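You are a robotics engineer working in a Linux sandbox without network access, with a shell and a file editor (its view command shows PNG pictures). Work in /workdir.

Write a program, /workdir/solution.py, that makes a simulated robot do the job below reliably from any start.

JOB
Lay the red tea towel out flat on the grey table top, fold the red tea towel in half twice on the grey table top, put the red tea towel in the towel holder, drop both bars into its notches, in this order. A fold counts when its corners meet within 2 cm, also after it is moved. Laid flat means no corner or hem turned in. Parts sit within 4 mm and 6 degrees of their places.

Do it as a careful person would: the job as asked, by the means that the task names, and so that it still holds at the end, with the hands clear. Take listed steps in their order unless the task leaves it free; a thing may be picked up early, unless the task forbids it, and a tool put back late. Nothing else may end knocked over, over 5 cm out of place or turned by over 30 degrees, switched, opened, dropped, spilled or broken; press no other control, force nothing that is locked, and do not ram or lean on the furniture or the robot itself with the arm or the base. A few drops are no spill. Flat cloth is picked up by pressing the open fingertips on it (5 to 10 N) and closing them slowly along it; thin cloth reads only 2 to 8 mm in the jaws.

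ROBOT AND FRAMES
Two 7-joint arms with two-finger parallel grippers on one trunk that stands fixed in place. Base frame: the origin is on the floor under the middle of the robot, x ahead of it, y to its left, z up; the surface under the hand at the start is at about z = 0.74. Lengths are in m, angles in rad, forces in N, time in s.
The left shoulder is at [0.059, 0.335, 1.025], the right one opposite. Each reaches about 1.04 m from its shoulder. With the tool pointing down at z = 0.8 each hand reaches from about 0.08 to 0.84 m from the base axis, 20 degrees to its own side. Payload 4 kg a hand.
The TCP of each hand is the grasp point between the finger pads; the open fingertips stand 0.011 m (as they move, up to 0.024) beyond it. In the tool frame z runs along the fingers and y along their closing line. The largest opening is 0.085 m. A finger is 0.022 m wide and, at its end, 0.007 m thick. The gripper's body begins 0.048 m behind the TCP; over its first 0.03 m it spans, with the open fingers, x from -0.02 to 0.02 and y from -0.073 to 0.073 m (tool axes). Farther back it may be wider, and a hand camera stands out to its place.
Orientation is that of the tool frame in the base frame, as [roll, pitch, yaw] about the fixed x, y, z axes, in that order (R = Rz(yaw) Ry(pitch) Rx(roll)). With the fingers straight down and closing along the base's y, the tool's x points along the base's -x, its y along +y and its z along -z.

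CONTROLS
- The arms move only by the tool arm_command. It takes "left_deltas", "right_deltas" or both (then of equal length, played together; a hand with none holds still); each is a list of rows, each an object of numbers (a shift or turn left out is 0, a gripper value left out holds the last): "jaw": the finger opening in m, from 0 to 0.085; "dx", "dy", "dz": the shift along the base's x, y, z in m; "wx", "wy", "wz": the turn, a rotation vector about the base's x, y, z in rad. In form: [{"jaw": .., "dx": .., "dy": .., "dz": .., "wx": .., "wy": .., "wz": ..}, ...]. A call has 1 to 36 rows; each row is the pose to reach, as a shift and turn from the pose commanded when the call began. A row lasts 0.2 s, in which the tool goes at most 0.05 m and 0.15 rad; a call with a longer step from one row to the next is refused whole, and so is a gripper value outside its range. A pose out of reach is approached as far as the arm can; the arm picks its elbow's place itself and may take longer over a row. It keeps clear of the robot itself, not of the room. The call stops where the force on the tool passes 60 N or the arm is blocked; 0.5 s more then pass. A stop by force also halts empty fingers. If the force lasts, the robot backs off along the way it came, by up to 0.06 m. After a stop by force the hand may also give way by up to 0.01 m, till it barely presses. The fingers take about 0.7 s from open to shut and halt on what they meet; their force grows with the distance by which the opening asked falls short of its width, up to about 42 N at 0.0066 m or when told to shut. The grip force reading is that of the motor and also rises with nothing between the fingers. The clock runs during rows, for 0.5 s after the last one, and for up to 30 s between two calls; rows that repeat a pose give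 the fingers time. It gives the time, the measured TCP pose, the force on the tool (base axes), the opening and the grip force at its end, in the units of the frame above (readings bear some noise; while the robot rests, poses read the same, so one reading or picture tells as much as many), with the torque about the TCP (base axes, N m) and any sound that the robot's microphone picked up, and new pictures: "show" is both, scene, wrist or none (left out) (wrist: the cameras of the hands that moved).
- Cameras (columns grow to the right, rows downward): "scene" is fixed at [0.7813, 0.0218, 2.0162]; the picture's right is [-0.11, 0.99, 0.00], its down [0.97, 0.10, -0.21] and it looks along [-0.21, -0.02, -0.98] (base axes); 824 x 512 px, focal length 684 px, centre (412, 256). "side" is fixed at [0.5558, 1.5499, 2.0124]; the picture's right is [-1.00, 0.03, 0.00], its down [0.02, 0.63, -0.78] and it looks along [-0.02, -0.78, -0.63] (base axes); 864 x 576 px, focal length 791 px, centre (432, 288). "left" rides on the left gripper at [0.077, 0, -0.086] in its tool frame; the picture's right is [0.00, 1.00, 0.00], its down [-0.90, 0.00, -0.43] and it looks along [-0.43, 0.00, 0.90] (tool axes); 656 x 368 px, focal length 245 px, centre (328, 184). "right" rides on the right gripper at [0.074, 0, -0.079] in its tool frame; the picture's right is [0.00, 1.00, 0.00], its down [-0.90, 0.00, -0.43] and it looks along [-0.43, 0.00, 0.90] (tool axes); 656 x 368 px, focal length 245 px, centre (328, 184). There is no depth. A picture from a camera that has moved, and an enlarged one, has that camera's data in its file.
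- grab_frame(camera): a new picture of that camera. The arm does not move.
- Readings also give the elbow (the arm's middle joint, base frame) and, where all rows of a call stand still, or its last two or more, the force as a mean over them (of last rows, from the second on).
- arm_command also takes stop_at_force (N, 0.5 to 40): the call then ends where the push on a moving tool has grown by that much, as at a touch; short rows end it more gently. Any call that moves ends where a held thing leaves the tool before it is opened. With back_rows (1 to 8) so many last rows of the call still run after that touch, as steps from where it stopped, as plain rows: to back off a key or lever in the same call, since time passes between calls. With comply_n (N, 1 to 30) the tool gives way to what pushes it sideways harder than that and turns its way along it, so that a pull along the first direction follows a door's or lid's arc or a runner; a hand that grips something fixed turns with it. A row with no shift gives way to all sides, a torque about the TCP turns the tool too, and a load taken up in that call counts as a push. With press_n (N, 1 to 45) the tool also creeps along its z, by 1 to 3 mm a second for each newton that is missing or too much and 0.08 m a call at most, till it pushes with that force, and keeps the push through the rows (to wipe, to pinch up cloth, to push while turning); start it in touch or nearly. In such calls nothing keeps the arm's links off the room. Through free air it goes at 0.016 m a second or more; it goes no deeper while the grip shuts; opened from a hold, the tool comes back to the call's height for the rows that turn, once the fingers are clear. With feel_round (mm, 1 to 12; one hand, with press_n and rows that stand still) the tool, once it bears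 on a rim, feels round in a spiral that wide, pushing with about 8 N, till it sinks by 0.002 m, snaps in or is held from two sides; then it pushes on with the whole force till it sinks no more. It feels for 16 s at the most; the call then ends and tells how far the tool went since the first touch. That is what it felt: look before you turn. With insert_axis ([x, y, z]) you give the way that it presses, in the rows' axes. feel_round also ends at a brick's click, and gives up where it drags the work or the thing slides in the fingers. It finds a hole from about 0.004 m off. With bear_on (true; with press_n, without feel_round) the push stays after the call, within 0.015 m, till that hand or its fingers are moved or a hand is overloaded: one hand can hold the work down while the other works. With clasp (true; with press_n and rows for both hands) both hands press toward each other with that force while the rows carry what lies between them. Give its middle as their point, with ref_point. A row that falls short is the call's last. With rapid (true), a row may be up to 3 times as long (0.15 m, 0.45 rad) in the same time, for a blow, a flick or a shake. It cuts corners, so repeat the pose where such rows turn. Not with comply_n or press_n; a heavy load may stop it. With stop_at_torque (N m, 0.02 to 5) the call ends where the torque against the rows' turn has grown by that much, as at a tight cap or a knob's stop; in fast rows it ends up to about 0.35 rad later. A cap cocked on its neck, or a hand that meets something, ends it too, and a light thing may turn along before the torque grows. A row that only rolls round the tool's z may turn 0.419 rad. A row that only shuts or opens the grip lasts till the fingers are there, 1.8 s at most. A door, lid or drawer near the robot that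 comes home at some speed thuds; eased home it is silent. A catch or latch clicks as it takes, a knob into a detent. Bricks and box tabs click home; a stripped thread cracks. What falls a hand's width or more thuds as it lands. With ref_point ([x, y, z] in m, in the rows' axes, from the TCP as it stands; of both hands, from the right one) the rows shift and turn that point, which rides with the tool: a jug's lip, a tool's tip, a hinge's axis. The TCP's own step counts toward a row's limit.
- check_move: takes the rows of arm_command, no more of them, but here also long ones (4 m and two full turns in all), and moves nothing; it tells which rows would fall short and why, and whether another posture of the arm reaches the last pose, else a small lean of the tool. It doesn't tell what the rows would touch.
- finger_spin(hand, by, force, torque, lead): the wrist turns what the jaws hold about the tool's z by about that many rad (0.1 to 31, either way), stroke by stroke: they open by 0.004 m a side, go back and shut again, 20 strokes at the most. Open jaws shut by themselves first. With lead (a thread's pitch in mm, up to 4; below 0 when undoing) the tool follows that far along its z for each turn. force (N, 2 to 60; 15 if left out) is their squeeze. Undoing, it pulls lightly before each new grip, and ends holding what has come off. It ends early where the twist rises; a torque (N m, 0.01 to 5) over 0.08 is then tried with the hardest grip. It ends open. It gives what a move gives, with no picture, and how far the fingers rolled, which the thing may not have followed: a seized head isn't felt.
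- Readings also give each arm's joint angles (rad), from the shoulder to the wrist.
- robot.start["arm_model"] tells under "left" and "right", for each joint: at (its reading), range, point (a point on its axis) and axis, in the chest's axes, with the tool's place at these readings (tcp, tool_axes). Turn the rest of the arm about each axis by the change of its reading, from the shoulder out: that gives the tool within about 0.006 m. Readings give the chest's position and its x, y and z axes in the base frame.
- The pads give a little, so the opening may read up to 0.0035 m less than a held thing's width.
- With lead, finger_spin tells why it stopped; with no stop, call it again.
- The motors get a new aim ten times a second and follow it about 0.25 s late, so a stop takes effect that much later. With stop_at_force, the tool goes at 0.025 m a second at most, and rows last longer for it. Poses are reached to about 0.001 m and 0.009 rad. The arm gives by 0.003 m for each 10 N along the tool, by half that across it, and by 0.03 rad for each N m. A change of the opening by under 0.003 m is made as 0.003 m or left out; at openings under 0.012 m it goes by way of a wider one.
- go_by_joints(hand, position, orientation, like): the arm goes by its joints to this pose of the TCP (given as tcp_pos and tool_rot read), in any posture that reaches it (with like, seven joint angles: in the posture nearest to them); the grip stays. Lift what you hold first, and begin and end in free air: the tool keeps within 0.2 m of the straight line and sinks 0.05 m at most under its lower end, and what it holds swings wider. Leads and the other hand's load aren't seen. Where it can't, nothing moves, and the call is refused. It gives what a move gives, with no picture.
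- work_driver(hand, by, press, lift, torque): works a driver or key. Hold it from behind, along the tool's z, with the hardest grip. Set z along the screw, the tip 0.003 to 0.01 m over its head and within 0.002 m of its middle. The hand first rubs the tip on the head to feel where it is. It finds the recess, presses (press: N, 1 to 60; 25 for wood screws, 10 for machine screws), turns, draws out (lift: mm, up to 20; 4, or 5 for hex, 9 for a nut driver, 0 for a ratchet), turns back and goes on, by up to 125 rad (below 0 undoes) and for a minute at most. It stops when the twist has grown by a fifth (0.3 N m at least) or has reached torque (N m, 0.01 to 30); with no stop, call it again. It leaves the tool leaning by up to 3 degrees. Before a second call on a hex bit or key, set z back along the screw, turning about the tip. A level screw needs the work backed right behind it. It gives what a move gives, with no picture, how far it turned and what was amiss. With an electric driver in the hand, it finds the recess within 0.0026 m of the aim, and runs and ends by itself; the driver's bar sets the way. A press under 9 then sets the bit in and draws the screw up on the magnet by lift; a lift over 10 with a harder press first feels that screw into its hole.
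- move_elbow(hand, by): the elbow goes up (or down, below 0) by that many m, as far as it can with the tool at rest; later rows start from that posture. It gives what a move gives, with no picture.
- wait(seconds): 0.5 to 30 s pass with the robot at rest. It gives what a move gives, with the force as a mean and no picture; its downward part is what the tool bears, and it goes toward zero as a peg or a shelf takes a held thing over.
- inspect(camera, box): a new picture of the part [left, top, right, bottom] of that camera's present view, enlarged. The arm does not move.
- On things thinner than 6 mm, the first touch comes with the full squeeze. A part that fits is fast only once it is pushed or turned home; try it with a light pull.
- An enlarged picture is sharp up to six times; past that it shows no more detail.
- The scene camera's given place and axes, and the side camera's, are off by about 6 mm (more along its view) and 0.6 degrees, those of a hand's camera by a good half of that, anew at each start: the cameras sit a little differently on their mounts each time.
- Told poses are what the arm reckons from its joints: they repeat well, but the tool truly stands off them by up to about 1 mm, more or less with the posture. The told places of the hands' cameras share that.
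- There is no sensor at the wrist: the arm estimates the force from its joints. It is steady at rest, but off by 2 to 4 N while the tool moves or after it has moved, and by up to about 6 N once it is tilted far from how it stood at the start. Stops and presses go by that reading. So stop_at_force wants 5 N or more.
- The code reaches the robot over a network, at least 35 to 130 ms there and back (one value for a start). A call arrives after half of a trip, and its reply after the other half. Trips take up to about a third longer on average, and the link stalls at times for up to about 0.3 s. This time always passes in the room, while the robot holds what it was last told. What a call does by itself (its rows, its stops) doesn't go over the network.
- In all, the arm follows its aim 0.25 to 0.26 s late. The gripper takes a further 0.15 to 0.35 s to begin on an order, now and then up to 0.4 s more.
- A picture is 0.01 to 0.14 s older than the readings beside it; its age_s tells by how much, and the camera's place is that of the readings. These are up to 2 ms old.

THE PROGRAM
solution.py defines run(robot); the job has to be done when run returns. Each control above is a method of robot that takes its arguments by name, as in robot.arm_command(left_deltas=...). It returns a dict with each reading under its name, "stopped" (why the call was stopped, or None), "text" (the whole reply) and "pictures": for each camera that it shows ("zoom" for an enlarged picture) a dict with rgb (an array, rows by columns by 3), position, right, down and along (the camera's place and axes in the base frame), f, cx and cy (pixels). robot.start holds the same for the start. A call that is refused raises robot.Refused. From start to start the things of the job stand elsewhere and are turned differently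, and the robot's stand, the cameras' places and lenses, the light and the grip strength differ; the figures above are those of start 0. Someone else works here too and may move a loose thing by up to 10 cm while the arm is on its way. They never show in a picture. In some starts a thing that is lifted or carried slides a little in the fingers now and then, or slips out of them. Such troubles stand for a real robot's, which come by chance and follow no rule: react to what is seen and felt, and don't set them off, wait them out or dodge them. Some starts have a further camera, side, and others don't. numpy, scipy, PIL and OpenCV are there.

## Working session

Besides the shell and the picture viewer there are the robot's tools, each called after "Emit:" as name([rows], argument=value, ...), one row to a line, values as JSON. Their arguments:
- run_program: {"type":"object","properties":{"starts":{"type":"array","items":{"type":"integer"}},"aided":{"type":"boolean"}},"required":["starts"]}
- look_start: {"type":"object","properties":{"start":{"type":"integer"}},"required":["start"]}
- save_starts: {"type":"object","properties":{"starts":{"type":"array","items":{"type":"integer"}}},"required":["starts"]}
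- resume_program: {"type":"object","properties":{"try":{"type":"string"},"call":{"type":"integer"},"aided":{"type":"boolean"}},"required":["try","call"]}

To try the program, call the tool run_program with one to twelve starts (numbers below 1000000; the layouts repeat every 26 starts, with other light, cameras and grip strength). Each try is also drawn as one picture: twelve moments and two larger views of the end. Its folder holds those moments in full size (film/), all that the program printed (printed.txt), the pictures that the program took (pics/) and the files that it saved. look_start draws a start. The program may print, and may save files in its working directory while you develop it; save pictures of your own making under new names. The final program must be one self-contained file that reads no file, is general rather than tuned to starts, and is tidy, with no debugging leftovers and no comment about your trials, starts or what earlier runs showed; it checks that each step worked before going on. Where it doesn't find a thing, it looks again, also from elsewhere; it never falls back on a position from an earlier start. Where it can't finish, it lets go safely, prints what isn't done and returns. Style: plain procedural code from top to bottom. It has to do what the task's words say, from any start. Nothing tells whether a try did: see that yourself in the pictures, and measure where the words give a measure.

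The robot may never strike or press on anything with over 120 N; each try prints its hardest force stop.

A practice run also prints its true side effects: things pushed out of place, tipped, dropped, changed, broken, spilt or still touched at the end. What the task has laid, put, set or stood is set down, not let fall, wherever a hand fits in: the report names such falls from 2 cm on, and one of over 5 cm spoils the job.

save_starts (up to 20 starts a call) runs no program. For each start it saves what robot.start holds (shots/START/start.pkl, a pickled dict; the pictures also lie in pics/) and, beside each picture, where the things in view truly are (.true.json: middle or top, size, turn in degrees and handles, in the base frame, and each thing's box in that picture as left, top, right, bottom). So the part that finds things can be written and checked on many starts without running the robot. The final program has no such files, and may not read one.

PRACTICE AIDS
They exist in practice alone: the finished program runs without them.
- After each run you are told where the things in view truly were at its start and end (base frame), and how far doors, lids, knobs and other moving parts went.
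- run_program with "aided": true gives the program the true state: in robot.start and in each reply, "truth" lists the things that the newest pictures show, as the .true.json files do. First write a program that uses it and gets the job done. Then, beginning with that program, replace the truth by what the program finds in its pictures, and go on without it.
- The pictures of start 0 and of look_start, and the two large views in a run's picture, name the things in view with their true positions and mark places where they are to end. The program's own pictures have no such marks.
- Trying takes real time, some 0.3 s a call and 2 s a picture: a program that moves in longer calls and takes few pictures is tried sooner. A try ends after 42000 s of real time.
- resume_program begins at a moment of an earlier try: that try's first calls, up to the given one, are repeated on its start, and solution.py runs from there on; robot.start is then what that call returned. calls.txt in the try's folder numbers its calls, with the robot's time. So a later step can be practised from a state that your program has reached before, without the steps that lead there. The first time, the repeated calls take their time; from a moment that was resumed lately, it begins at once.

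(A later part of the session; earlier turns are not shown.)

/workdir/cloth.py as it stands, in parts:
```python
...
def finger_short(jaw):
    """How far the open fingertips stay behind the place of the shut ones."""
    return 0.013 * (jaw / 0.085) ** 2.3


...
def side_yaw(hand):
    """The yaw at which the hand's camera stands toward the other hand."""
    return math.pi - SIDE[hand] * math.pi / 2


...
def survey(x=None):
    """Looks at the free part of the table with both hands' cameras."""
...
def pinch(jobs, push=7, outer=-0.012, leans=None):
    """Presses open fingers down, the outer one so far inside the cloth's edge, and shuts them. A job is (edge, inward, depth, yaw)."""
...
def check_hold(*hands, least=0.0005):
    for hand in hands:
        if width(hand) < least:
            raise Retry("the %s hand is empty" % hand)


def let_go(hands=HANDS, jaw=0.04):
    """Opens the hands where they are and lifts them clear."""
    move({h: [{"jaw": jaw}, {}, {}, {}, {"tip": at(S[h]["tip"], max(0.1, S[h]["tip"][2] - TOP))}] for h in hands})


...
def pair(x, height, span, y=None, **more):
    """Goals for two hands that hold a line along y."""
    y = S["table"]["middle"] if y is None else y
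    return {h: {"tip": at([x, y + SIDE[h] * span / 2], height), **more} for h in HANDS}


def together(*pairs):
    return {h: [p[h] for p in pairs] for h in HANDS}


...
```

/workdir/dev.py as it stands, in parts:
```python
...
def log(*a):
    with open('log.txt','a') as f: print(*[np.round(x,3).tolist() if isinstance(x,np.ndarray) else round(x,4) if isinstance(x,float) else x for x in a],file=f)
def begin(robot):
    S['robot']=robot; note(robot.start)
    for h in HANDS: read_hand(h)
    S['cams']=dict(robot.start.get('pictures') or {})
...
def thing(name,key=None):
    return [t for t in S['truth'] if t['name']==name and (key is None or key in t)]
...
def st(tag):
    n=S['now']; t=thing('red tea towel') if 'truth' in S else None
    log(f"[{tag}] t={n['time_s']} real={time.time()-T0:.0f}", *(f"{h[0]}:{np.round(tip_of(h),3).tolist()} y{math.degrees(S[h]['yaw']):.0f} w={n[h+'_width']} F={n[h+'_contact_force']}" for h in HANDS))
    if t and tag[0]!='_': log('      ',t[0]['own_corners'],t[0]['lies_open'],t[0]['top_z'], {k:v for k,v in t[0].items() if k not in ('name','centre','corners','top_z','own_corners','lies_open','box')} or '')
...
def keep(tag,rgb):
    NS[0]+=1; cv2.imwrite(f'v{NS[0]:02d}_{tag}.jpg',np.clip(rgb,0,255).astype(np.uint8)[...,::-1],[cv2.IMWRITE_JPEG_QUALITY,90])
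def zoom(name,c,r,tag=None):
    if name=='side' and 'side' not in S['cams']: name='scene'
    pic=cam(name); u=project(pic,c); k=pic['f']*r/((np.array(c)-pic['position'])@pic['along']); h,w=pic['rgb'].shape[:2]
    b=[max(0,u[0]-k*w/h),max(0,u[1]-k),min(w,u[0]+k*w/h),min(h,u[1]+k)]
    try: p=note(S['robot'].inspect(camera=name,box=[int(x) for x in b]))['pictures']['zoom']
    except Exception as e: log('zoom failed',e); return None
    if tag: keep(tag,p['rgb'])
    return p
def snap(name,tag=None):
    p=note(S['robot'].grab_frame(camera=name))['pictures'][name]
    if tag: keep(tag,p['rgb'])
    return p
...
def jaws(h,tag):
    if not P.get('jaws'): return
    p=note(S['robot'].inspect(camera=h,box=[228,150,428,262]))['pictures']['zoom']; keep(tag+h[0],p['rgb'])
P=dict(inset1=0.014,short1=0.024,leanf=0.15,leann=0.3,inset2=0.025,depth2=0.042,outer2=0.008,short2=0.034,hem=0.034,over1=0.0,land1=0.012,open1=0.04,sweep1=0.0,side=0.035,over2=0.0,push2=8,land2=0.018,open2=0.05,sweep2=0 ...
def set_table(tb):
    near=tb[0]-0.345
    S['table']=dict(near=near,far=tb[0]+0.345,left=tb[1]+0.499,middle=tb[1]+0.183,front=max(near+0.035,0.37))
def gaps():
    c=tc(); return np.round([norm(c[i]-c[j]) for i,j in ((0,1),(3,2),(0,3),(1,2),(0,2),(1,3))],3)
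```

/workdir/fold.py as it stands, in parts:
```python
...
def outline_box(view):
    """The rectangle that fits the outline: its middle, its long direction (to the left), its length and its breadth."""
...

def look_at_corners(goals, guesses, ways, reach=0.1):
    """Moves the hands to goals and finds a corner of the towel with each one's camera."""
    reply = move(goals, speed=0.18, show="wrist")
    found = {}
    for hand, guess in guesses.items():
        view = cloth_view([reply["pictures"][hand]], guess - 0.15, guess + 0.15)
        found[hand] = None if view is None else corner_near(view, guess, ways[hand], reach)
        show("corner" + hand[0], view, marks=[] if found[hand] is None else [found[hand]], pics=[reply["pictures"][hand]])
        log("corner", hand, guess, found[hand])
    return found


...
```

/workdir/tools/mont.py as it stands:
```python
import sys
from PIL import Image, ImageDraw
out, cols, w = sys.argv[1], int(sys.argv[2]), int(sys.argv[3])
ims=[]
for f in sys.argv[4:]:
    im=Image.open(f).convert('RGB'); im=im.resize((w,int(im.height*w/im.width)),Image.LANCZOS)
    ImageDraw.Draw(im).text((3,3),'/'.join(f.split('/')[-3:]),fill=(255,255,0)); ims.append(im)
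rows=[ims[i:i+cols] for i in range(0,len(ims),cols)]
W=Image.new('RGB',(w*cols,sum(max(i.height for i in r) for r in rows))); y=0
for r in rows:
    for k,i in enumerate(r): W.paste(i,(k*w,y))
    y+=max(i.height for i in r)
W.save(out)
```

View /tmp/m.jpg

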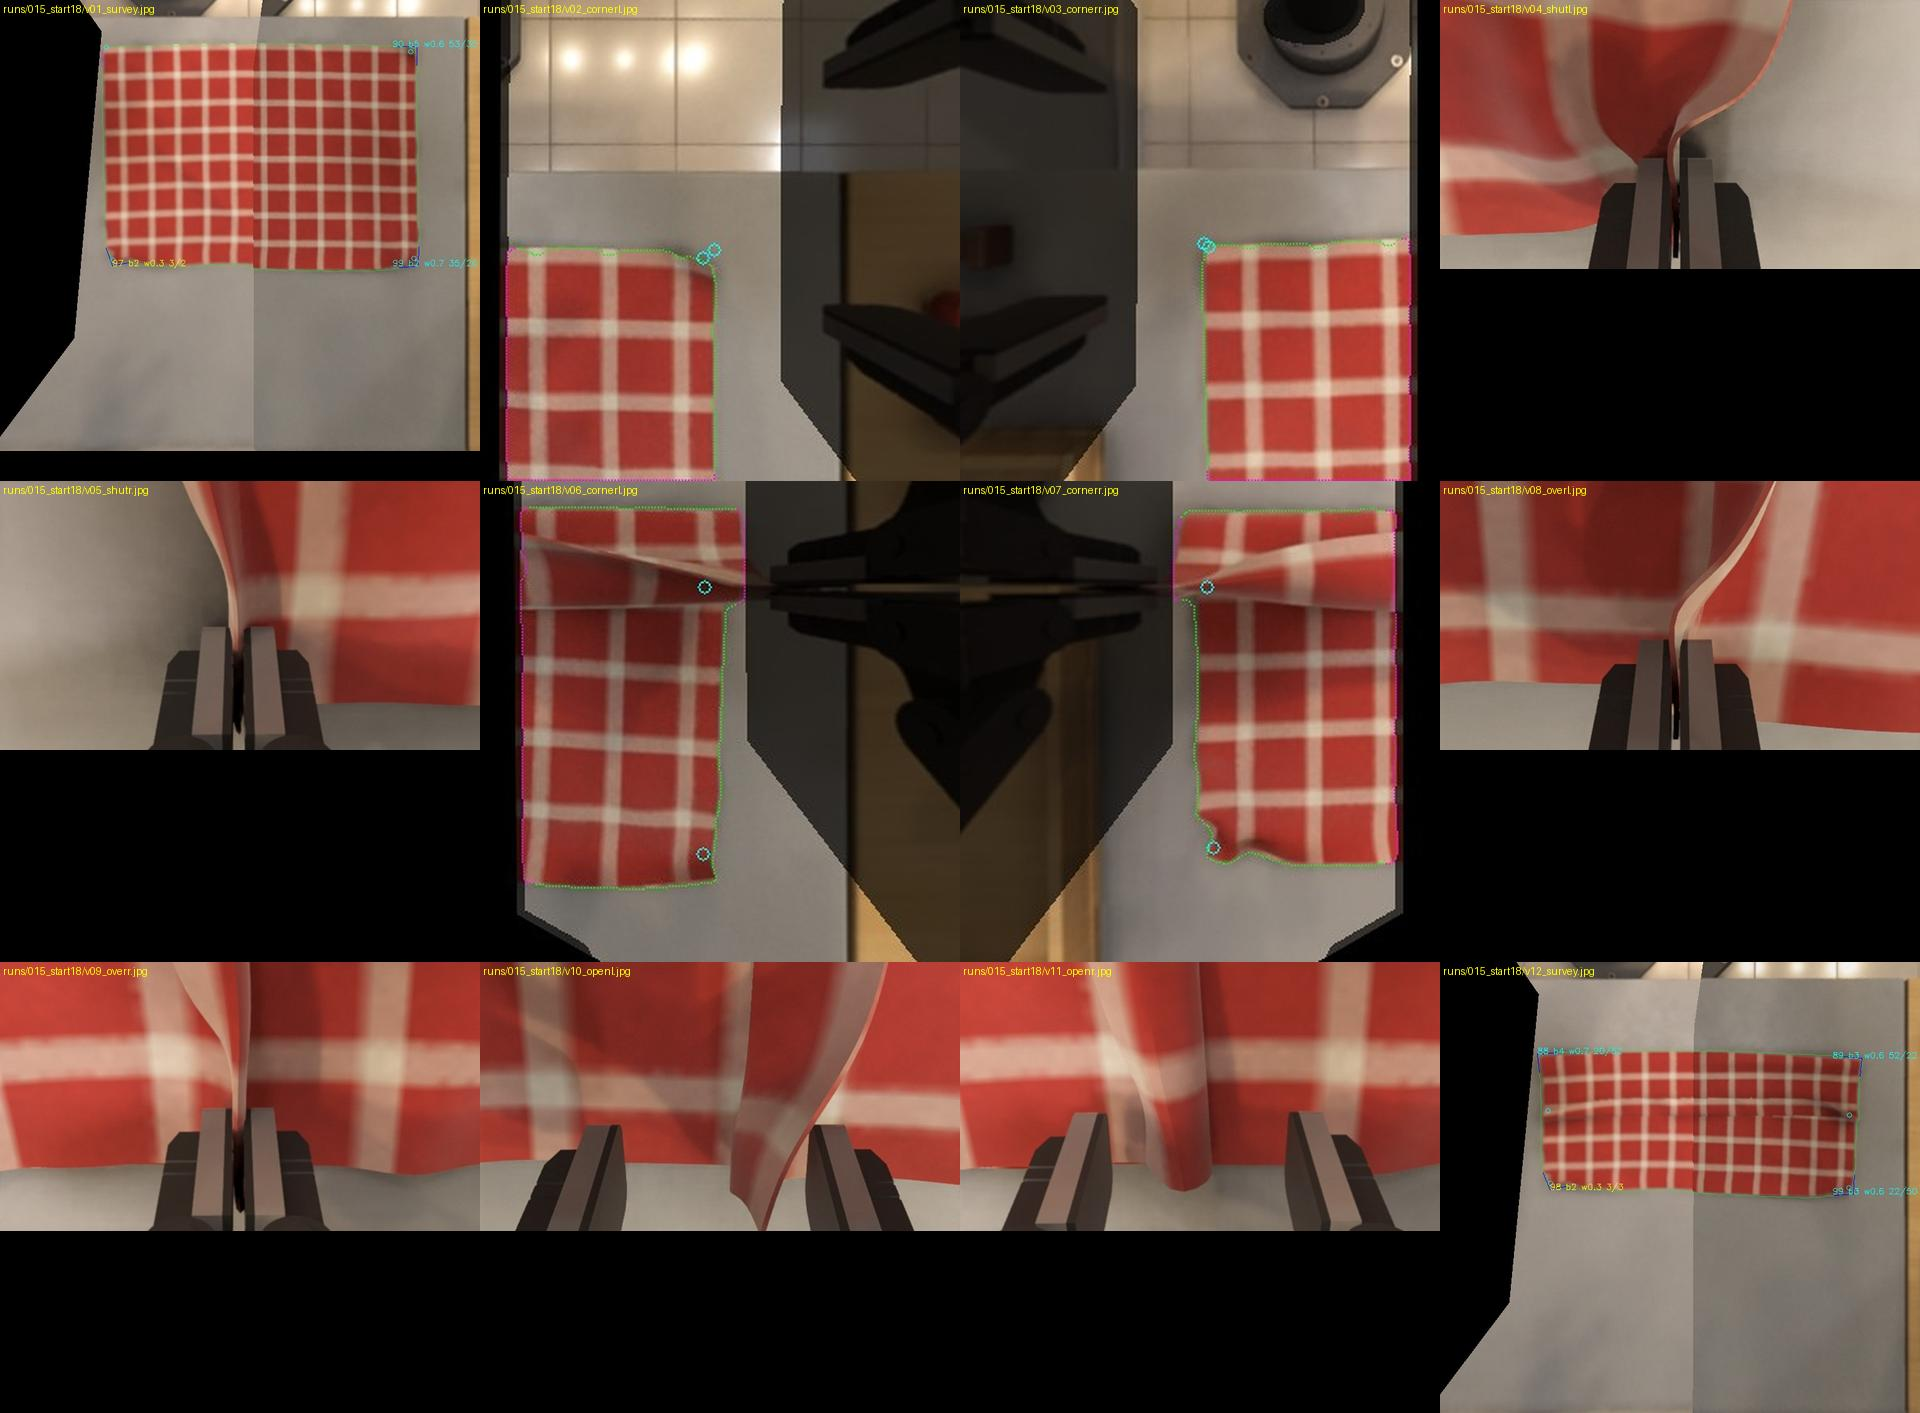

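```bash
cd /workdir
python3 - <<'E'
s=open('fold.py').read()
a=s.index('def look_at_corners')
s=s[:a]+'''def pinch_ridge(spots, yaws, leans, gap=0.034, push=8):
    """Presses both fingertips of each hand on the cloth and shuts them evenly, so that a ridge rises at its spot."""
    goals = {}
    for hand, xy in spots.items():
        lean = reach_lean(hand, at(xy, 0.0), leans[hand], way=along(yaws[hand]), most=0.5)
        if lean is None:
            raise Retry("out of reach")
        low = 0.008 - finger_short(gap) + 0.011 * math.sin(norm(lean))
        goals[hand] = [{"tip": at(xy, 0.06), "yaw": yaws[hand], "lean": lean, "jaw": gap}, {"tip": at(xy, 0.02)}, {"tip": at(xy, low)}]
    move(goals, speed=0.18)
    play({h: [{**S[h], "jaw": gap * k} for k in [1.0] * 6 + list(np.linspace(1, 0, 8)[1:]) + [0.0]] for h in spots}, press_n=push)
    for h in spots: jaws(h, "shut")
    st("shut")
    check_hold(*spots, least=0.001)


def draw_in(span, length, end, y=None, lean=0.0):
    """Lets the held cloth hang beyond the table's near edge and draws it in over that edge, until the hands are at x = end."""
    near = S["table"]["near"]
    legs = [pair(x, z, span, y) for x, z in ((near - 0.035, length + 0.04), (near - 0.035, max(0.08, length - 0.13)), (near + 0.04, 0.06),
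                                               (near + 0.12, 0.025), (end - 0.01, 0.018), (end, 0.01))]
    for leg in legs:
        for hand in HANDS:
            leg[hand]["lean"] = (0.0, -SIDE[hand] * lean)
    move(together(*legs[:2]), speed=0.18); st("over")
    if P["jaws"]: snap("scene", "over")
    move(together(*legs[2:]), speed=0.15)
    check_hold(*HANDS); st("laid")


def first_fold(box):
    middle, way, length, breadth = box
    spots = {h: middle + SIDE[h] * way * (length / 2 - 0.016) for h in HANDS}
    yaws = {h: pick_yaw(h, at(spots[h], 0.0), across(way), near=side_yaw(h)) for h in HANDS}
    pinch_ridge(spots, yaws, dict.fromkeys(HANDS, (0.0, 0.0)))
    span = norm(S["left"]["tip"] - S["right"]["tip"])
    hang = pair(middle[0], 0.21, span - 0.006)
    for hand in HANDS:
        hang[hand]["yaw"] = side_yaw(hand)
    move(hang, speed=0.15); st("hang")
    draw_in(span - 0.003, SHORT / 2, S["table"]["front"] + SHORT / 2 - 0.01)
    let_go(jaw=0.03)
'''
open('fold.py','w').write(s)
E
cat > solution.py <<'E'
for f in ('core','cloth','fold','dev'): exec(open(f'/workdir/{f}.py').read())
def run(robot):
    begin(robot); set_table([0.778,0.026]); P['jaws']=1
    first_fold((np.array([0.651,0.204]),unit([0.002,1]),0.495,0.34))
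    view=survey(); box=outline_box(view); log(*box)
E
```

```text
(no output)
```

Emit:
resume_program(try="014_start18", call=49, aided=true)

```text
start 18: the program ran to its end; ended at 173 s after 10 calls; force stops 0; side effects: none; picture: runs/016_start18/film.png
truly, at the start (base frame, m): red tea towel middle [0.668, 0.224, 0.764], its own corners [[0.637, 0.311, 0.741], [0.563, 0.198, 0.741], [0.614, 0.089, 0.749], [0.753, 0.318, 0.746]], 20% lying open; grey table top top [0.778, 0.026, 0.74], turned -90.0 degrees; towel holder top [0.718, -0.274, 0.748], turned -90.0 degrees; dark wooden bar middle [0.472, -0.304, 0.751], turned 178.0 degrees; dark wooden bar middle [0.541, -0.281, 0.751], turned -172.0 degrees
truly, at the end (base frame, m): red tea towel middle [0.551, 0.207, 0.742], its own corners [[0.484, -0.044, 0.753], [0.476, -0.034, 0.753], [0.471, 0.456, 0.741], [0.474, 0.444, 0.759]], 51% lying open; grey table top top [0.778, 0.026, 0.74], turned -90.0 degrees; towel holder top [0.718, -0.274, 0.748], turned -90.0 degrees; dark wooden bar middle [0.472, -0.304, 0.751], turned 178.0 degrees; dark wooden bar middle [0.541, -0.281, 0.751], turned -172.0 degrees
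```

```bash
cd /workdir; d=$(ls -d runs/* | tail -1); echo $d; cut -c1-200 $d/log.txt; tail -3 $d/calls.txt; python3 tools/mont.py /tmp/m.jpg 4 480 $d/v*.jpg
```

```text
runs/016_start18
[shut] t=159.3 real=64 l:[0.654, 0.437, 0.742] y90 w=0.0027 F=[0.4, 0.9, 8.9] r:[0.652, -0.026, 0.742] y270 w=0.0044 F=[-0.9, 1.2, 8.5]
       [[0.495, -0.044, 0.741], [0.808, -0.034, 0.752], [0.803, 0.451, 0.755], [0.501, 0.445, 0.756]] 0.93 0.756 
[hang] t=161.4 real=75 l:[0.649, 0.437, 0.944] y90 w=0.0027 F=[0.2, -0.8, -0.3] r:[0.65, -0.021, 0.944] y270 w=0.002 F=[0.8, 0.3, 0.2]
       [[0.627, -0.043, 0.788], [0.671, -0.027, 0.791], [0.668, 0.455, 0.792], [0.634, 0.446, 0.786]] 0.14 0.955 
[over] t=164.3 real=92 l:[0.397, 0.438, 0.819] y90 w=0.0027 F=[1.7, 0.4, 0.6] r:[0.398, -0.02, 0.82] y270 w=0.002 F=[-0.7, 0.4, 0.5]
       [[0.376, -0.043, 0.664], [0.404, -0.026, 0.665], [0.405, 0.455, 0.666], [0.369, 0.444, 0.664]] 0.13 0.83 
[laid] t=167.0 real=111 l:[0.629, 0.439, 0.75] y90 w=0.0027 F=[-0.2, -0.6, 0.8] r:[0.63, -0.022, 0.754] y270 w=0.002 F=[0.7, 0.8, 4.5]
       [[0.484, -0.045, 0.751], [0.476, -0.035, 0.753], [0.469, 0.456, 0.741], [0.473, 0.444, 0.759]] 0.5 0.762 
[survey] t=173.0 real=131 l:[0.598, 0.362, 1.109] y90 w=0.0595 F=[0.3, -0.8, 0.1] r:[0.599, 0.056, 1.109] y270 w=0.0598 F=[-1.0, 1.5, 0.3]
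       [[0.484, -0.044, 0.753], [0.476, -0.034, 0.753], [0.471, 0.456, 0.741], [0.474, 0.444, 0.759]] 0.51 0.759 
[0.552, 0.206] [-0.002, 1.0] 0.5078 0.1781
57 167.0 s arm_command
58 170.2 s arm_command
59 173.0 s arm_command
```

View /tmp/m.jpg

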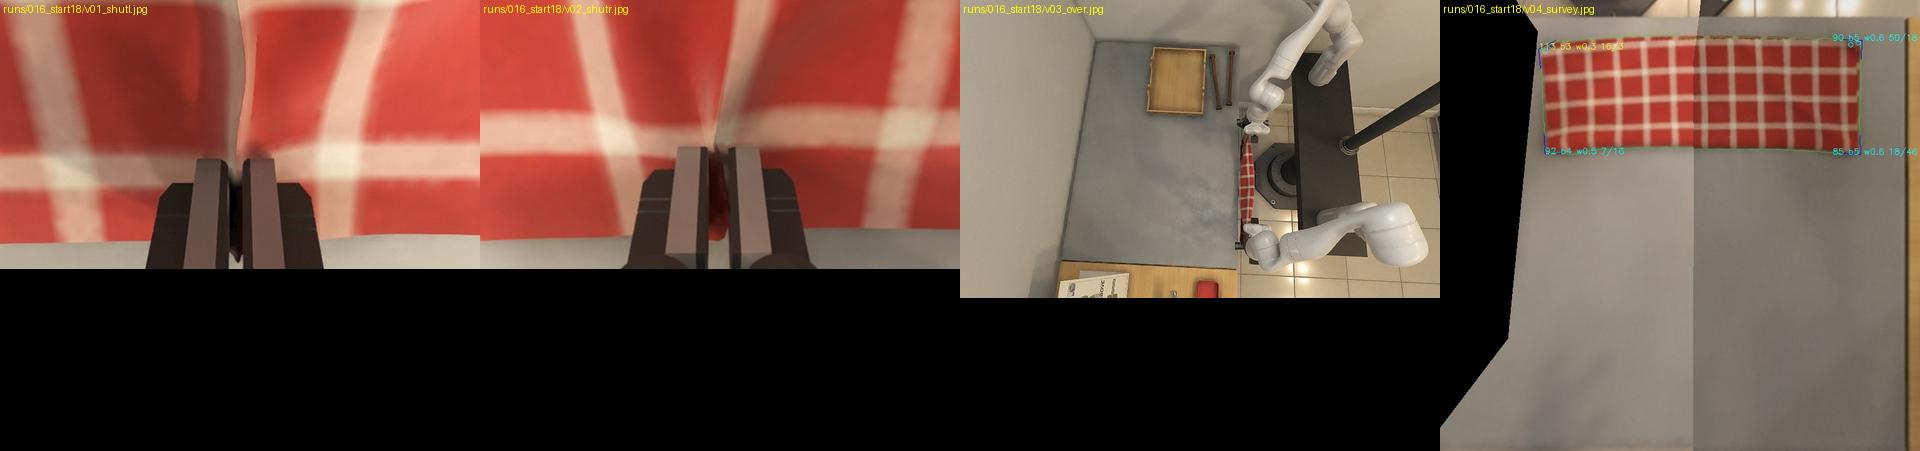

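```bash
cd /workdir
cat >> fold.py <<'E'


def second_fold(box):
    middle, way, length, breadth = box
    out = -across(way)
    far = "left" if middle[1] > 0 else "right"
    near = OTHER[far]
    spots = {far: middle + out * (breadth / 2 - 0.018), near: middle - out * (breadth / 2 - 0.024)}
    yaws = {h: pick_yaw(h, at(spots[h], 0.0), way, near=math.pi) for h in HANDS}
    leans = {far: -out * P["leanf"], near: out * P["leann"]}
    move({far: {"tip": at(spots[far], 0.12), "yaw": yaws[far], "lean": leans[far]},
          near: {"tip": at(spots[near] - SIDE[far] * way * 0.12, 0.12), "yaw": yaws[near], "lean": leans[near]}})
    pinch_ridge(spots, yaws, leans, gap=P["gap2"])
    if P["jaws"]: snap("scene", "pinch")
    span = norm(S["left"]["tip"] - S["right"]["tip"]) - 0.003
    centre = (S["left"]["tip"] + S["right"]["tip"])[:2] / 2
    y = max(0.0, S["table"]["middle"] - 0.2) if centre[1] > 0 else min(0.0, S["table"]["middle"] + 0.18)
    by = SIDE[far] * math.pi / 2 - heading(out)
    goals = {h: [] for h in HANDS}
    for part in np.linspace(0.0, 1.0, 5):
        line = along(heading(out) + by * part)
        for hand, sign in ((far, 1.0), (near, -1.0)):
            xy = centre + part * (np.array([S["table"]["near"] + 0.08, y]) - centre) + sign * line * span / 2
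            goals[hand].append({"tip": at(xy, 0.3), "yaw": yaws[hand] + by * part, "lean": -sign * line * (norm(leans[hand]) * (1 - part) + 0.2 * part)})
    move(goals, speed=0.15); st("hang")
    if P["jaws"]: snap("scene", "hang")
    draw_in(span, LONG / 2, S["table"]["near"] + LONG / 2 + 0.01, y, 0.2)
    let_go(jaw=0.03)
E
sed -i 's/P=dict(inset1/P=dict(gap2=0.04,inset1/' dev.py
cat > solution.py <<'E'
for f in ('core','cloth','fold','dev'): exec(open(f'/workdir/{f}.py').read())
def run(robot):
    begin(robot); set_table([0.778,0.026]); P['jaws']=1
    second_fold((np.array([0.554,0.205]),unit([0.0,1]),0.495,0.17))
    move({'left':{'tip':at([0.5,0.35],0.3),'lean':(0,0)},'right':{'tip':at([0.56,-0.03],0.2),'lean':(0,0)}},show='wrist'); st('end'); log(gaps()); snap('right','end'); zoom('scene',[0.56,0,0.74],0.15,'end')
E
```

```text
(no output)
```

Emit:
resume_program(try="016_start18", call=59, aided=true)

```text
start 18: the program ran to its end; ended at 210 s after 16 calls; force stops 0; side effects: none; picture: runs/017_start18/film.png
truly, at the start (base frame, m): red tea towel middle [0.668, 0.224, 0.764], its own corners [[0.637, 0.311, 0.741], [0.563, 0.198, 0.741], [0.614, 0.089, 0.749], [0.753, 0.318, 0.746]], 20% lying open; grey table top top [0.778, 0.026, 0.74], turned -90.0 degrees; towel holder top [0.718, -0.274, 0.748], turned -90.0 degrees; dark wooden bar middle [0.472, -0.304, 0.751], turned 178.0 degrees; dark wooden bar middle [0.541, -0.281, 0.751], turned -172.0 degrees
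truly, at the end (base frame, m): red tea towel middle [0.586, 0.0, 0.744], its own corners [[0.478, -0.084, 0.741], [0.469, -0.073, 0.741], [0.464, -0.084, 0.741], [0.474, -0.083, 0.763]], 26% lying open; grey table top top [0.778, 0.026, 0.74], turned -90.0 degrees; towel holder top [0.718, -0.274, 0.748], turned -90.0 degrees; dark wooden bar middle [0.472, -0.304, 0.751], turned 178.0 degrees; dark wooden bar middle [0.541, -0.281, 0.751], turned -172.0 degrees; towel holder middle [0.718, -0.274, 0.77], turned -90.0 degrees; scrap dish middle [0.543, 0.634, 0.751], turned -90.0 degrees
```

```bash
cd /workdir; d=$(ls -d runs/* | tail -1); echo $d; cut -c1-250 $d/log.txt; tail -3 $d/calls.txt; python3 tools/mont.py /tmp/m.jpg 4 480 $d/v*.jpg
```

```text
runs/017_start18
[shut] t=189.5 real=234 l:[0.622, 0.204, 0.743] y180 w=0.0048 F=[-0.4, -1.4, 8.1] r:[0.498, 0.207, 0.745] y180 w=0.0061 F=[-1.4, 1.0, 7.8]
       [[0.478, -0.024, 0.753], [0.47, -0.014, 0.753], [0.476, 0.437, 0.741], [0.48, 0.425, 0.76]] 0.47 0.763 
[hang] t=196.8 real=322 l:[0.511, 0.069, 1.034] y270 w=0.0031 F=[1.8, -1.1, 1.4] r:[0.512, -0.054, 1.033] y270 w=0.0027 F=[-1.1, 2.8, 0.2]
       [[0.525, -0.087, 0.807], [0.508, -0.074, 0.8], [0.509, -0.079, 0.799], [0.482, -0.079, 0.811]] 0.05 1.05 
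[over] t=199.3 real=350 l:[0.398, 0.07, 0.859] y270 w=0.0031 F=[1.0, -0.5, 0.5] r:[0.398, -0.051, 0.86] y270 w=0.0027 F=[0.6, 0.6, -0.4]
       [[0.413, -0.091, 0.634], [0.4, -0.077, 0.627], [0.401, -0.082, 0.627], [0.371, -0.081, 0.639]] 0.05 0.877 
[laid] t=202.7 real=389 l:[0.694, 0.069, 0.752] y270 w=0.0037 F=[1.8, -0.3, 2.8] r:[0.693, -0.051, 0.753] y270 w=0.0027 F=[-2.6, 0.3, 4.8]
       [[0.477, -0.084, 0.741], [0.469, -0.072, 0.741], [0.464, -0.084, 0.741], [0.474, -0.083, 0.763]] 0.25 0.771 
[end] t=210.0 real=414 l:[0.5, 0.349, 1.04] y270 w=0.0303 F=[-0.4, 0.2, 0.4] r:[0.56, -0.03, 0.94] y270 w=0.0299 F=[-0.2, -0.1, 1.0]
       [[0.478, -0.084, 0.741], [0.469, -0.073, 0.741], [0.464, -0.084, 0.741], [0.474, -0.083, 0.763]] 0.26 0.763 
[0.014, 0.024, 0.022, 0.012, 0.014, 0.025]
73 210.1 s grab_frame
74 210.2 s grab_frame
75 210.3 s inspect
```

View /tmp/m.jpg

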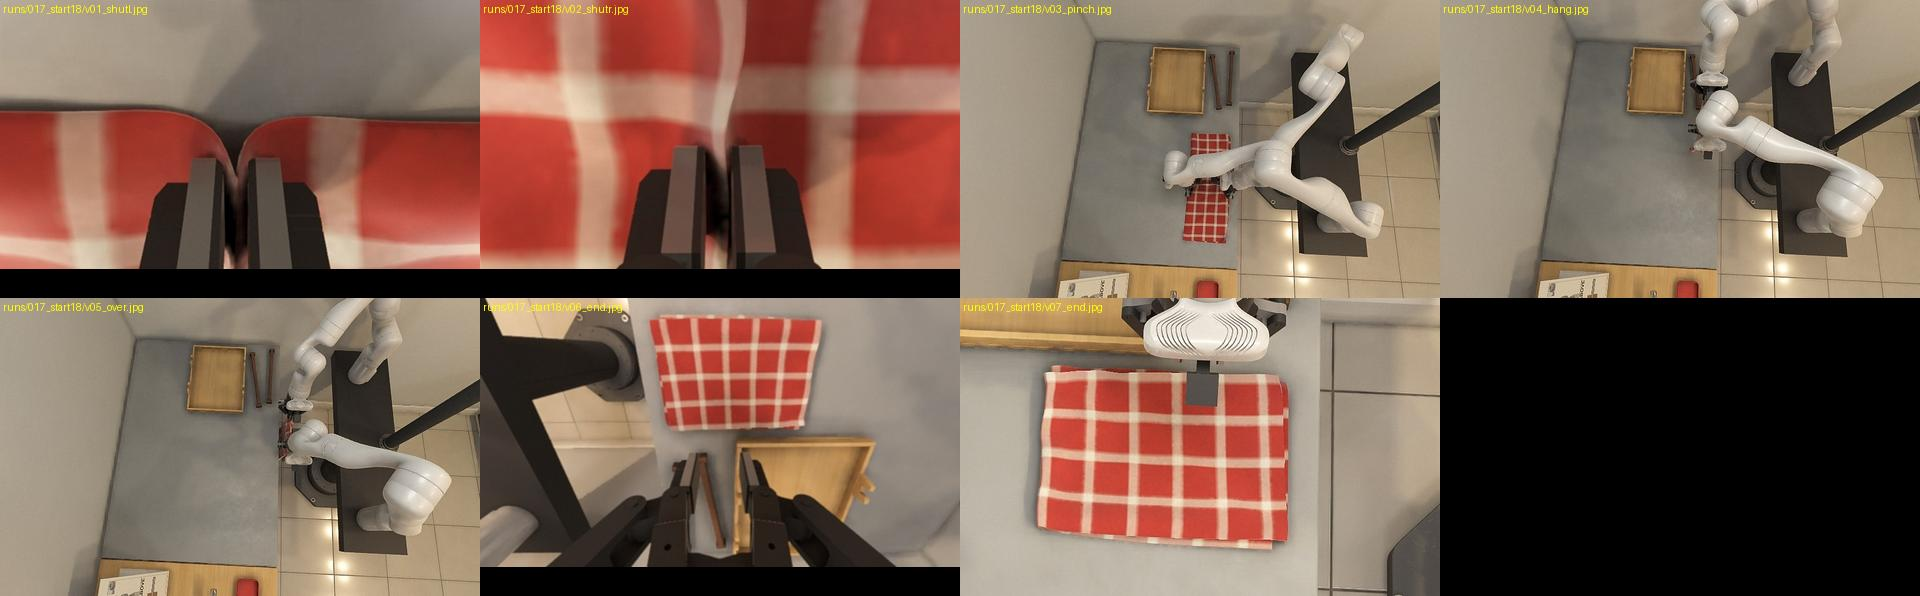

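```bash
cd /workdir
cat > solution.py <<'E'
for f in ('core','cloth','fold','dev'): exec(open(f'/workdir/{f}.py').read())
def run(robot):
    begin(robot); set_table([0.778,0.026]); P['jaws']=1
    for h in HANDS: S[h]['jaw']=0.03
    hx,hy=0.718,-0.274
    r=move({'left':{'tip':at([0.45,0.3],0.2),'yaw':math.pi/2},'right':{'tip':at([0.62,-0.27],0.2),'yaw':math.pi,'jaw':0.085}},show='wrist'); keep('holder',r['pictures']['right']['rgb']); pickle.dump((r['pictures'],S['truth']),open('holder.pkl','wb'))
    pinch({'right':(np.array([0.706,0.0]),np.array([-1.,0]),0.04,1.5*math.pi)})
    wall=hy+0.162
    move({'right':[{'tip':at([0.66,0],0.1)},{'tip':at([0.62,0],0.26)},{'tip':at([hx,wall+0.06],0.26),'yaw':math.pi}]},speed=0.15,hold=2); snap('left','hang'); st('hang'); zoom('scene',[hx,wall,0.8],0.2,'hang')
    move({'right':[{'tip':at([hx,wall+0.04],0.24)},{'tip':at([hx,wall-0.04],0.22)},{'tip':at([hx,wall-0.07],0.16)}]},speed=0.1); snap('right','rim'); st('rim'); zoom('scene',[hx,wall,0.8],0.2,'rim')
    move({'right':[{'tip':at([hx,wall-0.1],0.11)},{'tip':at([hx,wall-0.15],0.06)},{'tip':at([hx,wall-0.21],0.035)},{'tip':at([hx,hy-0.105],0.022)}]},speed=0.1); st('in')
    let_go(['right'],0.03)
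    move({'right':{'tip':at([0.45,-0.3],0.25)}}); snap('scene'); zoom('scene',[hx,hy,0.75],0.2,'end'); st('end'); log(gaps(),thing('towel holder'))
E
```

```text
(no output)
```

Emit:
resume_program(try="017_start18", call=72, aided=true)

```text
start 18: the program ran to its end; ended at 239 s after 16 calls; force stops 0; side effects: none; picture: runs/018_start18/film.png
truly, at the start (base frame, m): red tea towel middle [0.668, 0.224, 0.764], its own corners [[0.637, 0.311, 0.741], [0.563, 0.198, 0.741], [0.614, 0.089, 0.749], [0.753, 0.318, 0.746]], 20% lying open; grey table top top [0.778, 0.026, 0.74], turned -90.0 degrees; towel holder top [0.718, -0.274, 0.748], turned -90.0 degrees; dark wooden bar middle [0.472, -0.304, 0.751], turned 178.0 degrees; dark wooden bar middle [0.541, -0.281, 0.751], turned -172.0 degrees
truly, at the end (base frame, m): red tea towel middle [0.722, -0.269, 0.752], its own corners [[0.631, -0.149, 0.751], [0.643, -0.146, 0.753], [0.649, -0.144, 0.76], [0.658, -0.166, 0.771]], 26% lying open; grey table top top [0.778, 0.026, 0.74], turned -90.0 degrees; towel holder top [0.718, -0.274, 0.748], turned -90.0 degrees; dark wooden bar middle [0.472, -0.304, 0.751], turned 178.0 degrees; dark wooden bar middle [0.541, -0.281, 0.751], turned -172.0 degrees; towel holder middle [0.718, -0.274, 0.77], turned -90.0 degrees; scrap dish middle [0.543, 0.634, 0.751], turned -90.0 degrees
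```

```bash
cd /workdir; d=$(ls -d runs/* | tail -1); echo $d; cut -c1-350 $d/log.txt; tail -3 $d/calls.txt; python3 tools/mont.py /tmp/m.jpg 3 640 $d/v*.jpg
```

```text
runs/018_start18
[shut] t=222.0 real=264 l:[0.45, 0.3, 0.941] y90 w=0.0303 F=[0.6, -1.1, 0.0] r:[0.668, 0.002, 0.745] y270 w=0.0088 F=[3.5, -0.4, 6.9]
       [[0.474, -0.083, 0.741], [0.465, -0.072, 0.741], [0.46, -0.083, 0.741], [0.47, -0.082, 0.763]] 0.24 0.771 
[hang] t=227.5 real=300 l:[0.45, 0.3, 0.941] y90 w=0.0303 F=[0.3, -1.6, 0.4] r:[0.716, -0.053, 0.994] y180 w=0.0031 F=[-0.8, 0.7, 0.7]
       [[0.639, -0.04, 0.754], [0.656, -0.027, 0.751], [0.66, -0.024, 0.748], [0.682, -0.001, 0.778]] 0.06 1.01 
[rim] t=230.6 real=324 l:[0.451, 0.3, 0.941] y90 w=0.0303 F=[0.3, -1.7, 0.5] r:[0.718, -0.182, 0.899] y180 w=0.0031 F=[-0.3, 1.0, 0.7]
       [[0.634, -0.096, 0.741], [0.656, -0.066, 0.741], [0.653, -0.054, 0.741], [0.665, -0.055, 0.759]] 0.16 0.916 
[in] t=234.4 real=354 l:[0.45, 0.3, 0.941] y90 w=0.0303 F=[0.2, -1.4, 0.6] r:[0.717, -0.379, 0.763] y180 w=0.0031 F=[-0.7, 2.0, 0.2]
       [[0.631, -0.149, 0.751], [0.643, -0.146, 0.753], [0.649, -0.144, 0.76], [0.658, -0.166, 0.771]] 0.26 0.779 
[end] t=238.8 real=368 l:[0.451, 0.3, 0.941] y90 w=0.0303 F=[1.1, -0.8, -1.1] r:[0.45, -0.3, 0.99] y180 w=0.0299 F=[-1.1, 0.3, -1.2]
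       [[0.631, -0.149, 0.751], [0.643, -0.146, 0.753], [0.649, -0.144, 0.76], [0.658, -0.166, 0.771]] 0.26 0.777 
[0.013, 0.026, 0.038, 0.009, 0.021, 0.031] [{'name': 'towel holder', 'top': [0.718, -0.274, 0.748], 'size': [0.316, 0.236], 'yaw': -90.0}, {'name': 'towel holder', 'centre': [0.718, -0.274, 0.77], 'size': [0.332, 0.252, 0.06], 'yaw': -90.0, 'tilt': 0, 'foot_top_z': [0.74, 0.8]}]
86 238.8 s arm_command
87 238.8 s grab_frame
88 238.9 s inspect
```

View /tmp/m.jpg

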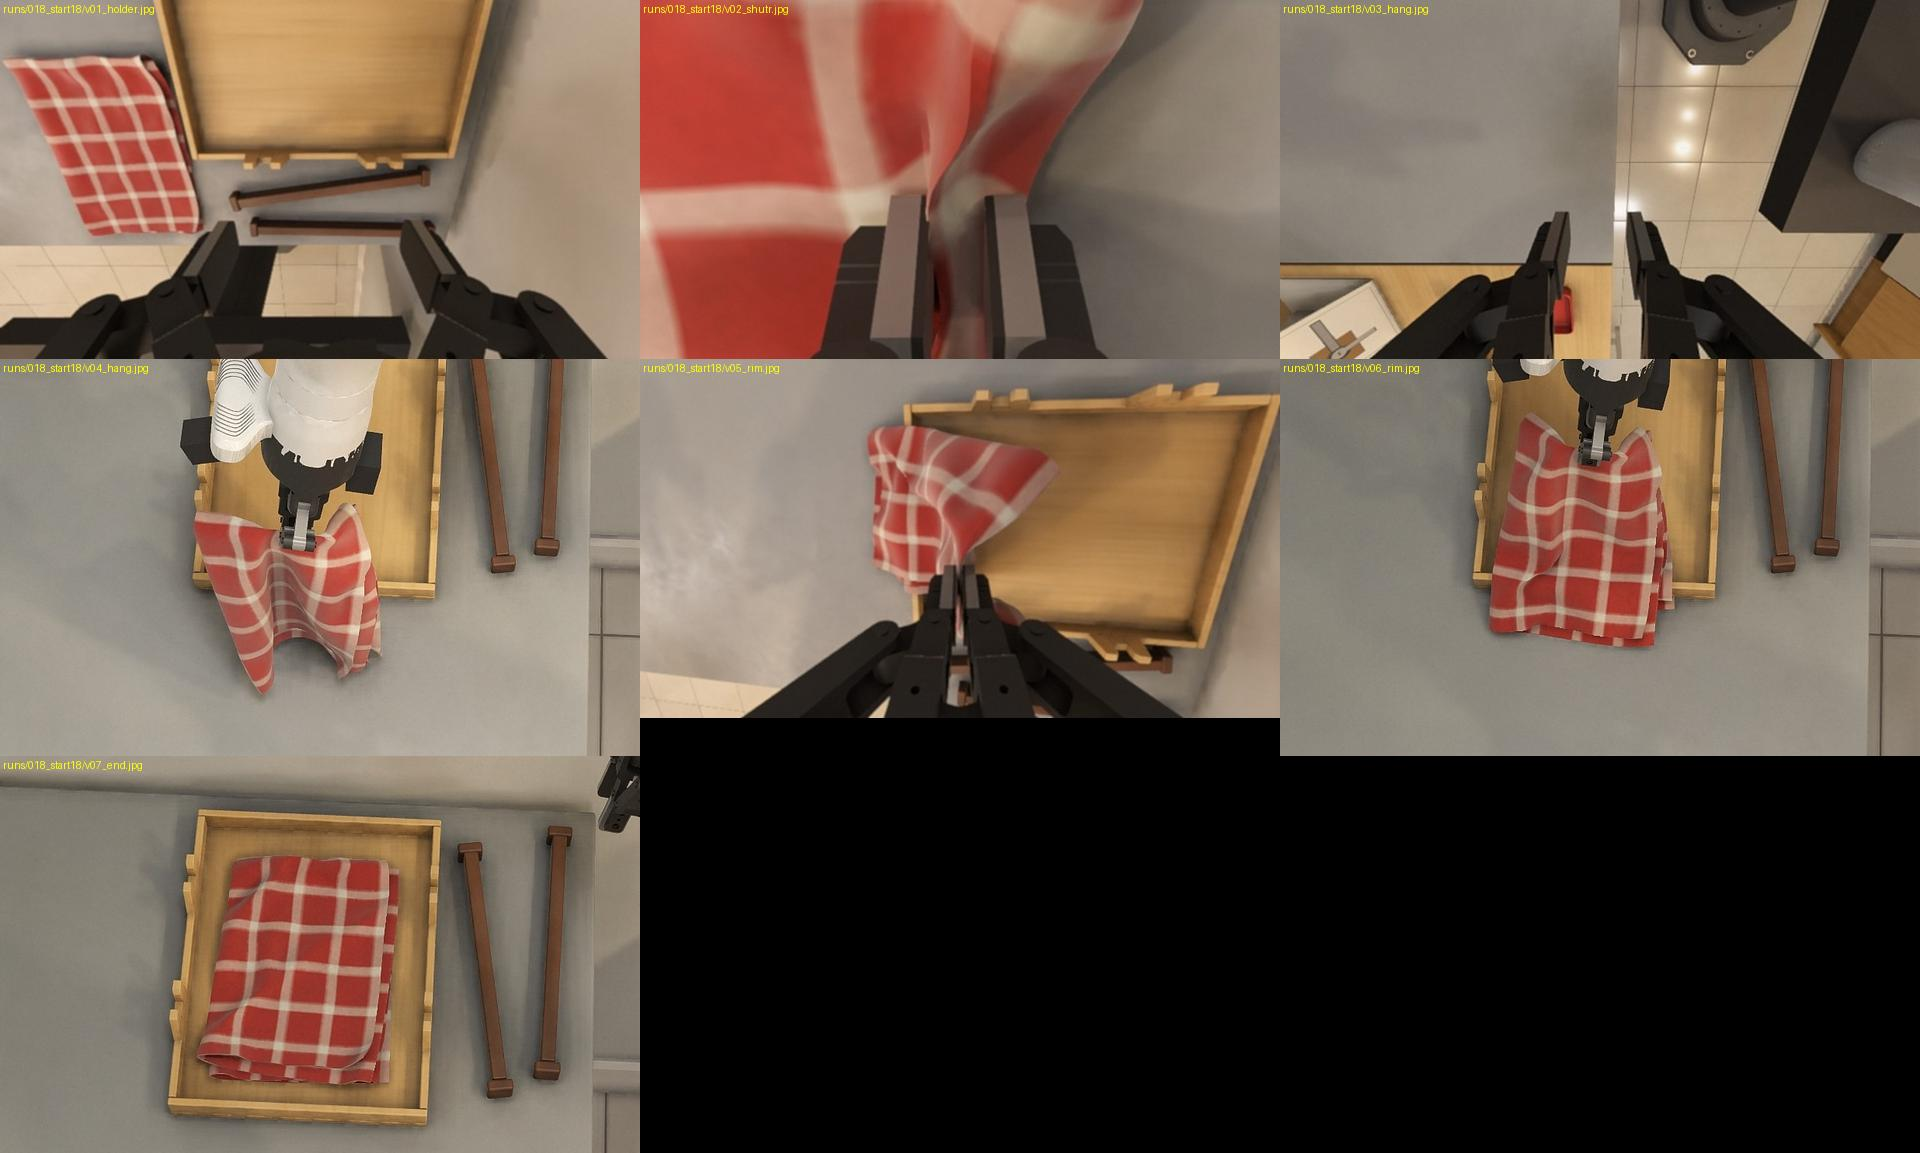

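```bash
cd /workdir
cat > solution.py <<'E'
for f in ('core','cloth','fold','dev'): exec(open(f'/workdir/{f}.py').read())
def run(robot):
    begin(robot); set_table([0.778,0.026]); P['jaws']=1
    for h in HANDS: S[h]['jaw']=0.03
    hx,hy=0.718+0.012,-0.274
    move({'left':{'tip':at([0.45,0.3],0.2),'yaw':math.pi/2},'right':{'tip':at([0.5,-0.015],0.15),'yaw':math.pi/2}})
    pinch({'right':(np.array([0.466,-0.012]),np.array([1.,0]),0.056,0.5*math.pi)},outer=0.018,push=8)
    wall=hy+0.162
    move({'right':[{'tip':at([0.54,0],0.1)},{'tip':at([0.62,0],0.24)},{'tip':at([hx,wall+0.06],0.24),'yaw':math.pi}]},speed=0.15,hold=2); st('hang'); zoom('scene',[hx,wall,0.8],0.2,'hang')
    move({'right':[{'tip':at([hx,wall+0.04],0.215)},{'tip':at([hx,wall-0.04],0.195)},{'tip':at([hx,wall-0.07],0.14)}]},speed=0.1); st('rim'); zoom('scene',[hx,wall,0.8],0.2,'rim')
    move({'right':[{'tip':at([hx,wall-0.1],0.09)},{'tip':at([hx,wall-0.15],0.05)},{'tip':at([hx,hy-0.08],0.045)},{'tip':at([hx,hy-0.08],0.016)}]},speed=0.1); st('in')
    let_go(['right'],0.04)
    move({'right':{'tip':at([0.45,-0.3],0.25)}}); snap('scene'); zoom('scene',[hx,hy,0.75],0.2,'end'); st('end'); log(gaps(),thing('towel holder'))
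E
```

```text
(no output)
```

Emit:
resume_program(try="017_start18", call=72, aided=true)

```text
start 18: the program ran to its end; ended at 237 s after 14 calls; force stops 0; side effects: none; picture: runs/019_start18/film.png
truly, at the start (base frame, m): red tea towel middle [0.668, 0.224, 0.764], its own corners [[0.637, 0.311, 0.741], [0.563, 0.198, 0.741], [0.614, 0.089, 0.749], [0.753, 0.318, 0.746]], 20% lying open; grey table top top [0.778, 0.026, 0.74], turned -90.0 degrees; towel holder top [0.718, -0.274, 0.748], turned -90.0 degrees; dark wooden bar middle [0.472, -0.304, 0.751], turned 178.0 degrees; dark wooden bar middle [0.541, -0.281, 0.751], turned -172.0 degrees
truly, at the end (base frame, m): red tea towel middle [0.65, -0.157, 0.765], its own corners [[0.548, -0.115, 0.745], [0.538, -0.104, 0.745], [0.638, -0.142, 0.786], [0.774, -0.334, 0.749]], 26% lying open; grey table top top [0.778, 0.026, 0.74], turned -90.0 degrees; towel holder top [0.718, -0.274, 0.748], turned -90.0 degrees; dark wooden bar middle [0.472, -0.304, 0.751], turned 178.0 degrees; dark wooden bar middle [0.541, -0.281, 0.751], turned -172.0 degrees; towel holder middle [0.718, -0.274, 0.77], turned -90.0 degrees; scrap dish middle [0.543, 0.634, 0.751], turned -90.0 degrees
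```

```bash
cd /workdir; d=$(ls -d runs/* | tail -1); echo $d; cut -c1-200 $d/log.txt; tail -1 $d/calls.txt; python3 tools/mont.py /tmp/m.jpg 4 480 $d/v*.jpg
```

```text
runs/019_start18
[shut] t=220.2 real=36 l:[0.45, 0.301, 0.941] y90 w=0.0303 F=[0.2, 0.7, 0.7] r:[0.522, -0.01, 0.745] y90 w=0.0041 F=[-3.4, 0.7, 8.0]
       [[0.494, -0.079, 0.741], [0.487, -0.065, 0.741], [0.48, -0.075, 0.741], [0.498, -0.076, 0.76]] 0.24 0.772 
[hang] t=225.7 real=69 l:[0.45, 0.301, 0.94] y90 w=0.0303 F=[0.0, 1.0, 0.9] r:[0.729, -0.054, 0.975] y180 w=0.002 F=[-1.3, 1.7, -0.1]
       [[0.489, -0.084, 0.743], [0.481, -0.069, 0.747], [0.623, 0.009, 0.763], [0.746, -0.101, 0.939]] 0.26 0.988 
[rim] t=228.7 real=92 l:[0.45, 0.301, 0.94] y90 w=0.0303 F=[-0.1, 1.0, 0.9] r:[0.73, -0.181, 0.879] y180 w=0.002 F=[-1.2, 1.5, 0.8]
       [[0.486, -0.079, 0.743], [0.48, -0.063, 0.747], [0.626, -0.025, 0.761], [0.75, -0.224, 0.839]] 0.29 0.893 
[in] t=232.2 real=117 l:[0.45, 0.301, 0.941] y90 w=0.0303 F=[0.3, 0.4, 0.8] r:[0.73, -0.356, 0.758] y180 w=0.002 F=[-1.1, -0.3, 5.1]
       [[0.548, -0.115, 0.745], [0.538, -0.104, 0.745], [0.637, -0.143, 0.788], [0.774, -0.335, 0.749]] 0.26 0.799 
[end] t=236.9 real=135 l:[0.45, 0.301, 0.94] y90 w=0.0303 F=[-0.1, -1.4, 1.7] r:[0.45, -0.3, 0.99] y180 w=0.0401 F=[-0.7, 1.7, 1.1]
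       [[0.548, -0.115, 0.745], [0.538, -0.104, 0.745], [0.638, -0.142, 0.786], [0.774, -0.334, 0.749]] 0.26 0.797 
[0.015, 0.238, 0.315, 0.115, 0.103, 0.33] [{'name': 'towel holder', 'top': [0.718, -0.274, 0.748], 'size': [0.316, 0.236], 'yaw': -90.0}, {'name': 'towel holder', 'centre': [0.718, -0.274, 0.77], 'siz
86 237.1 s inspect
```

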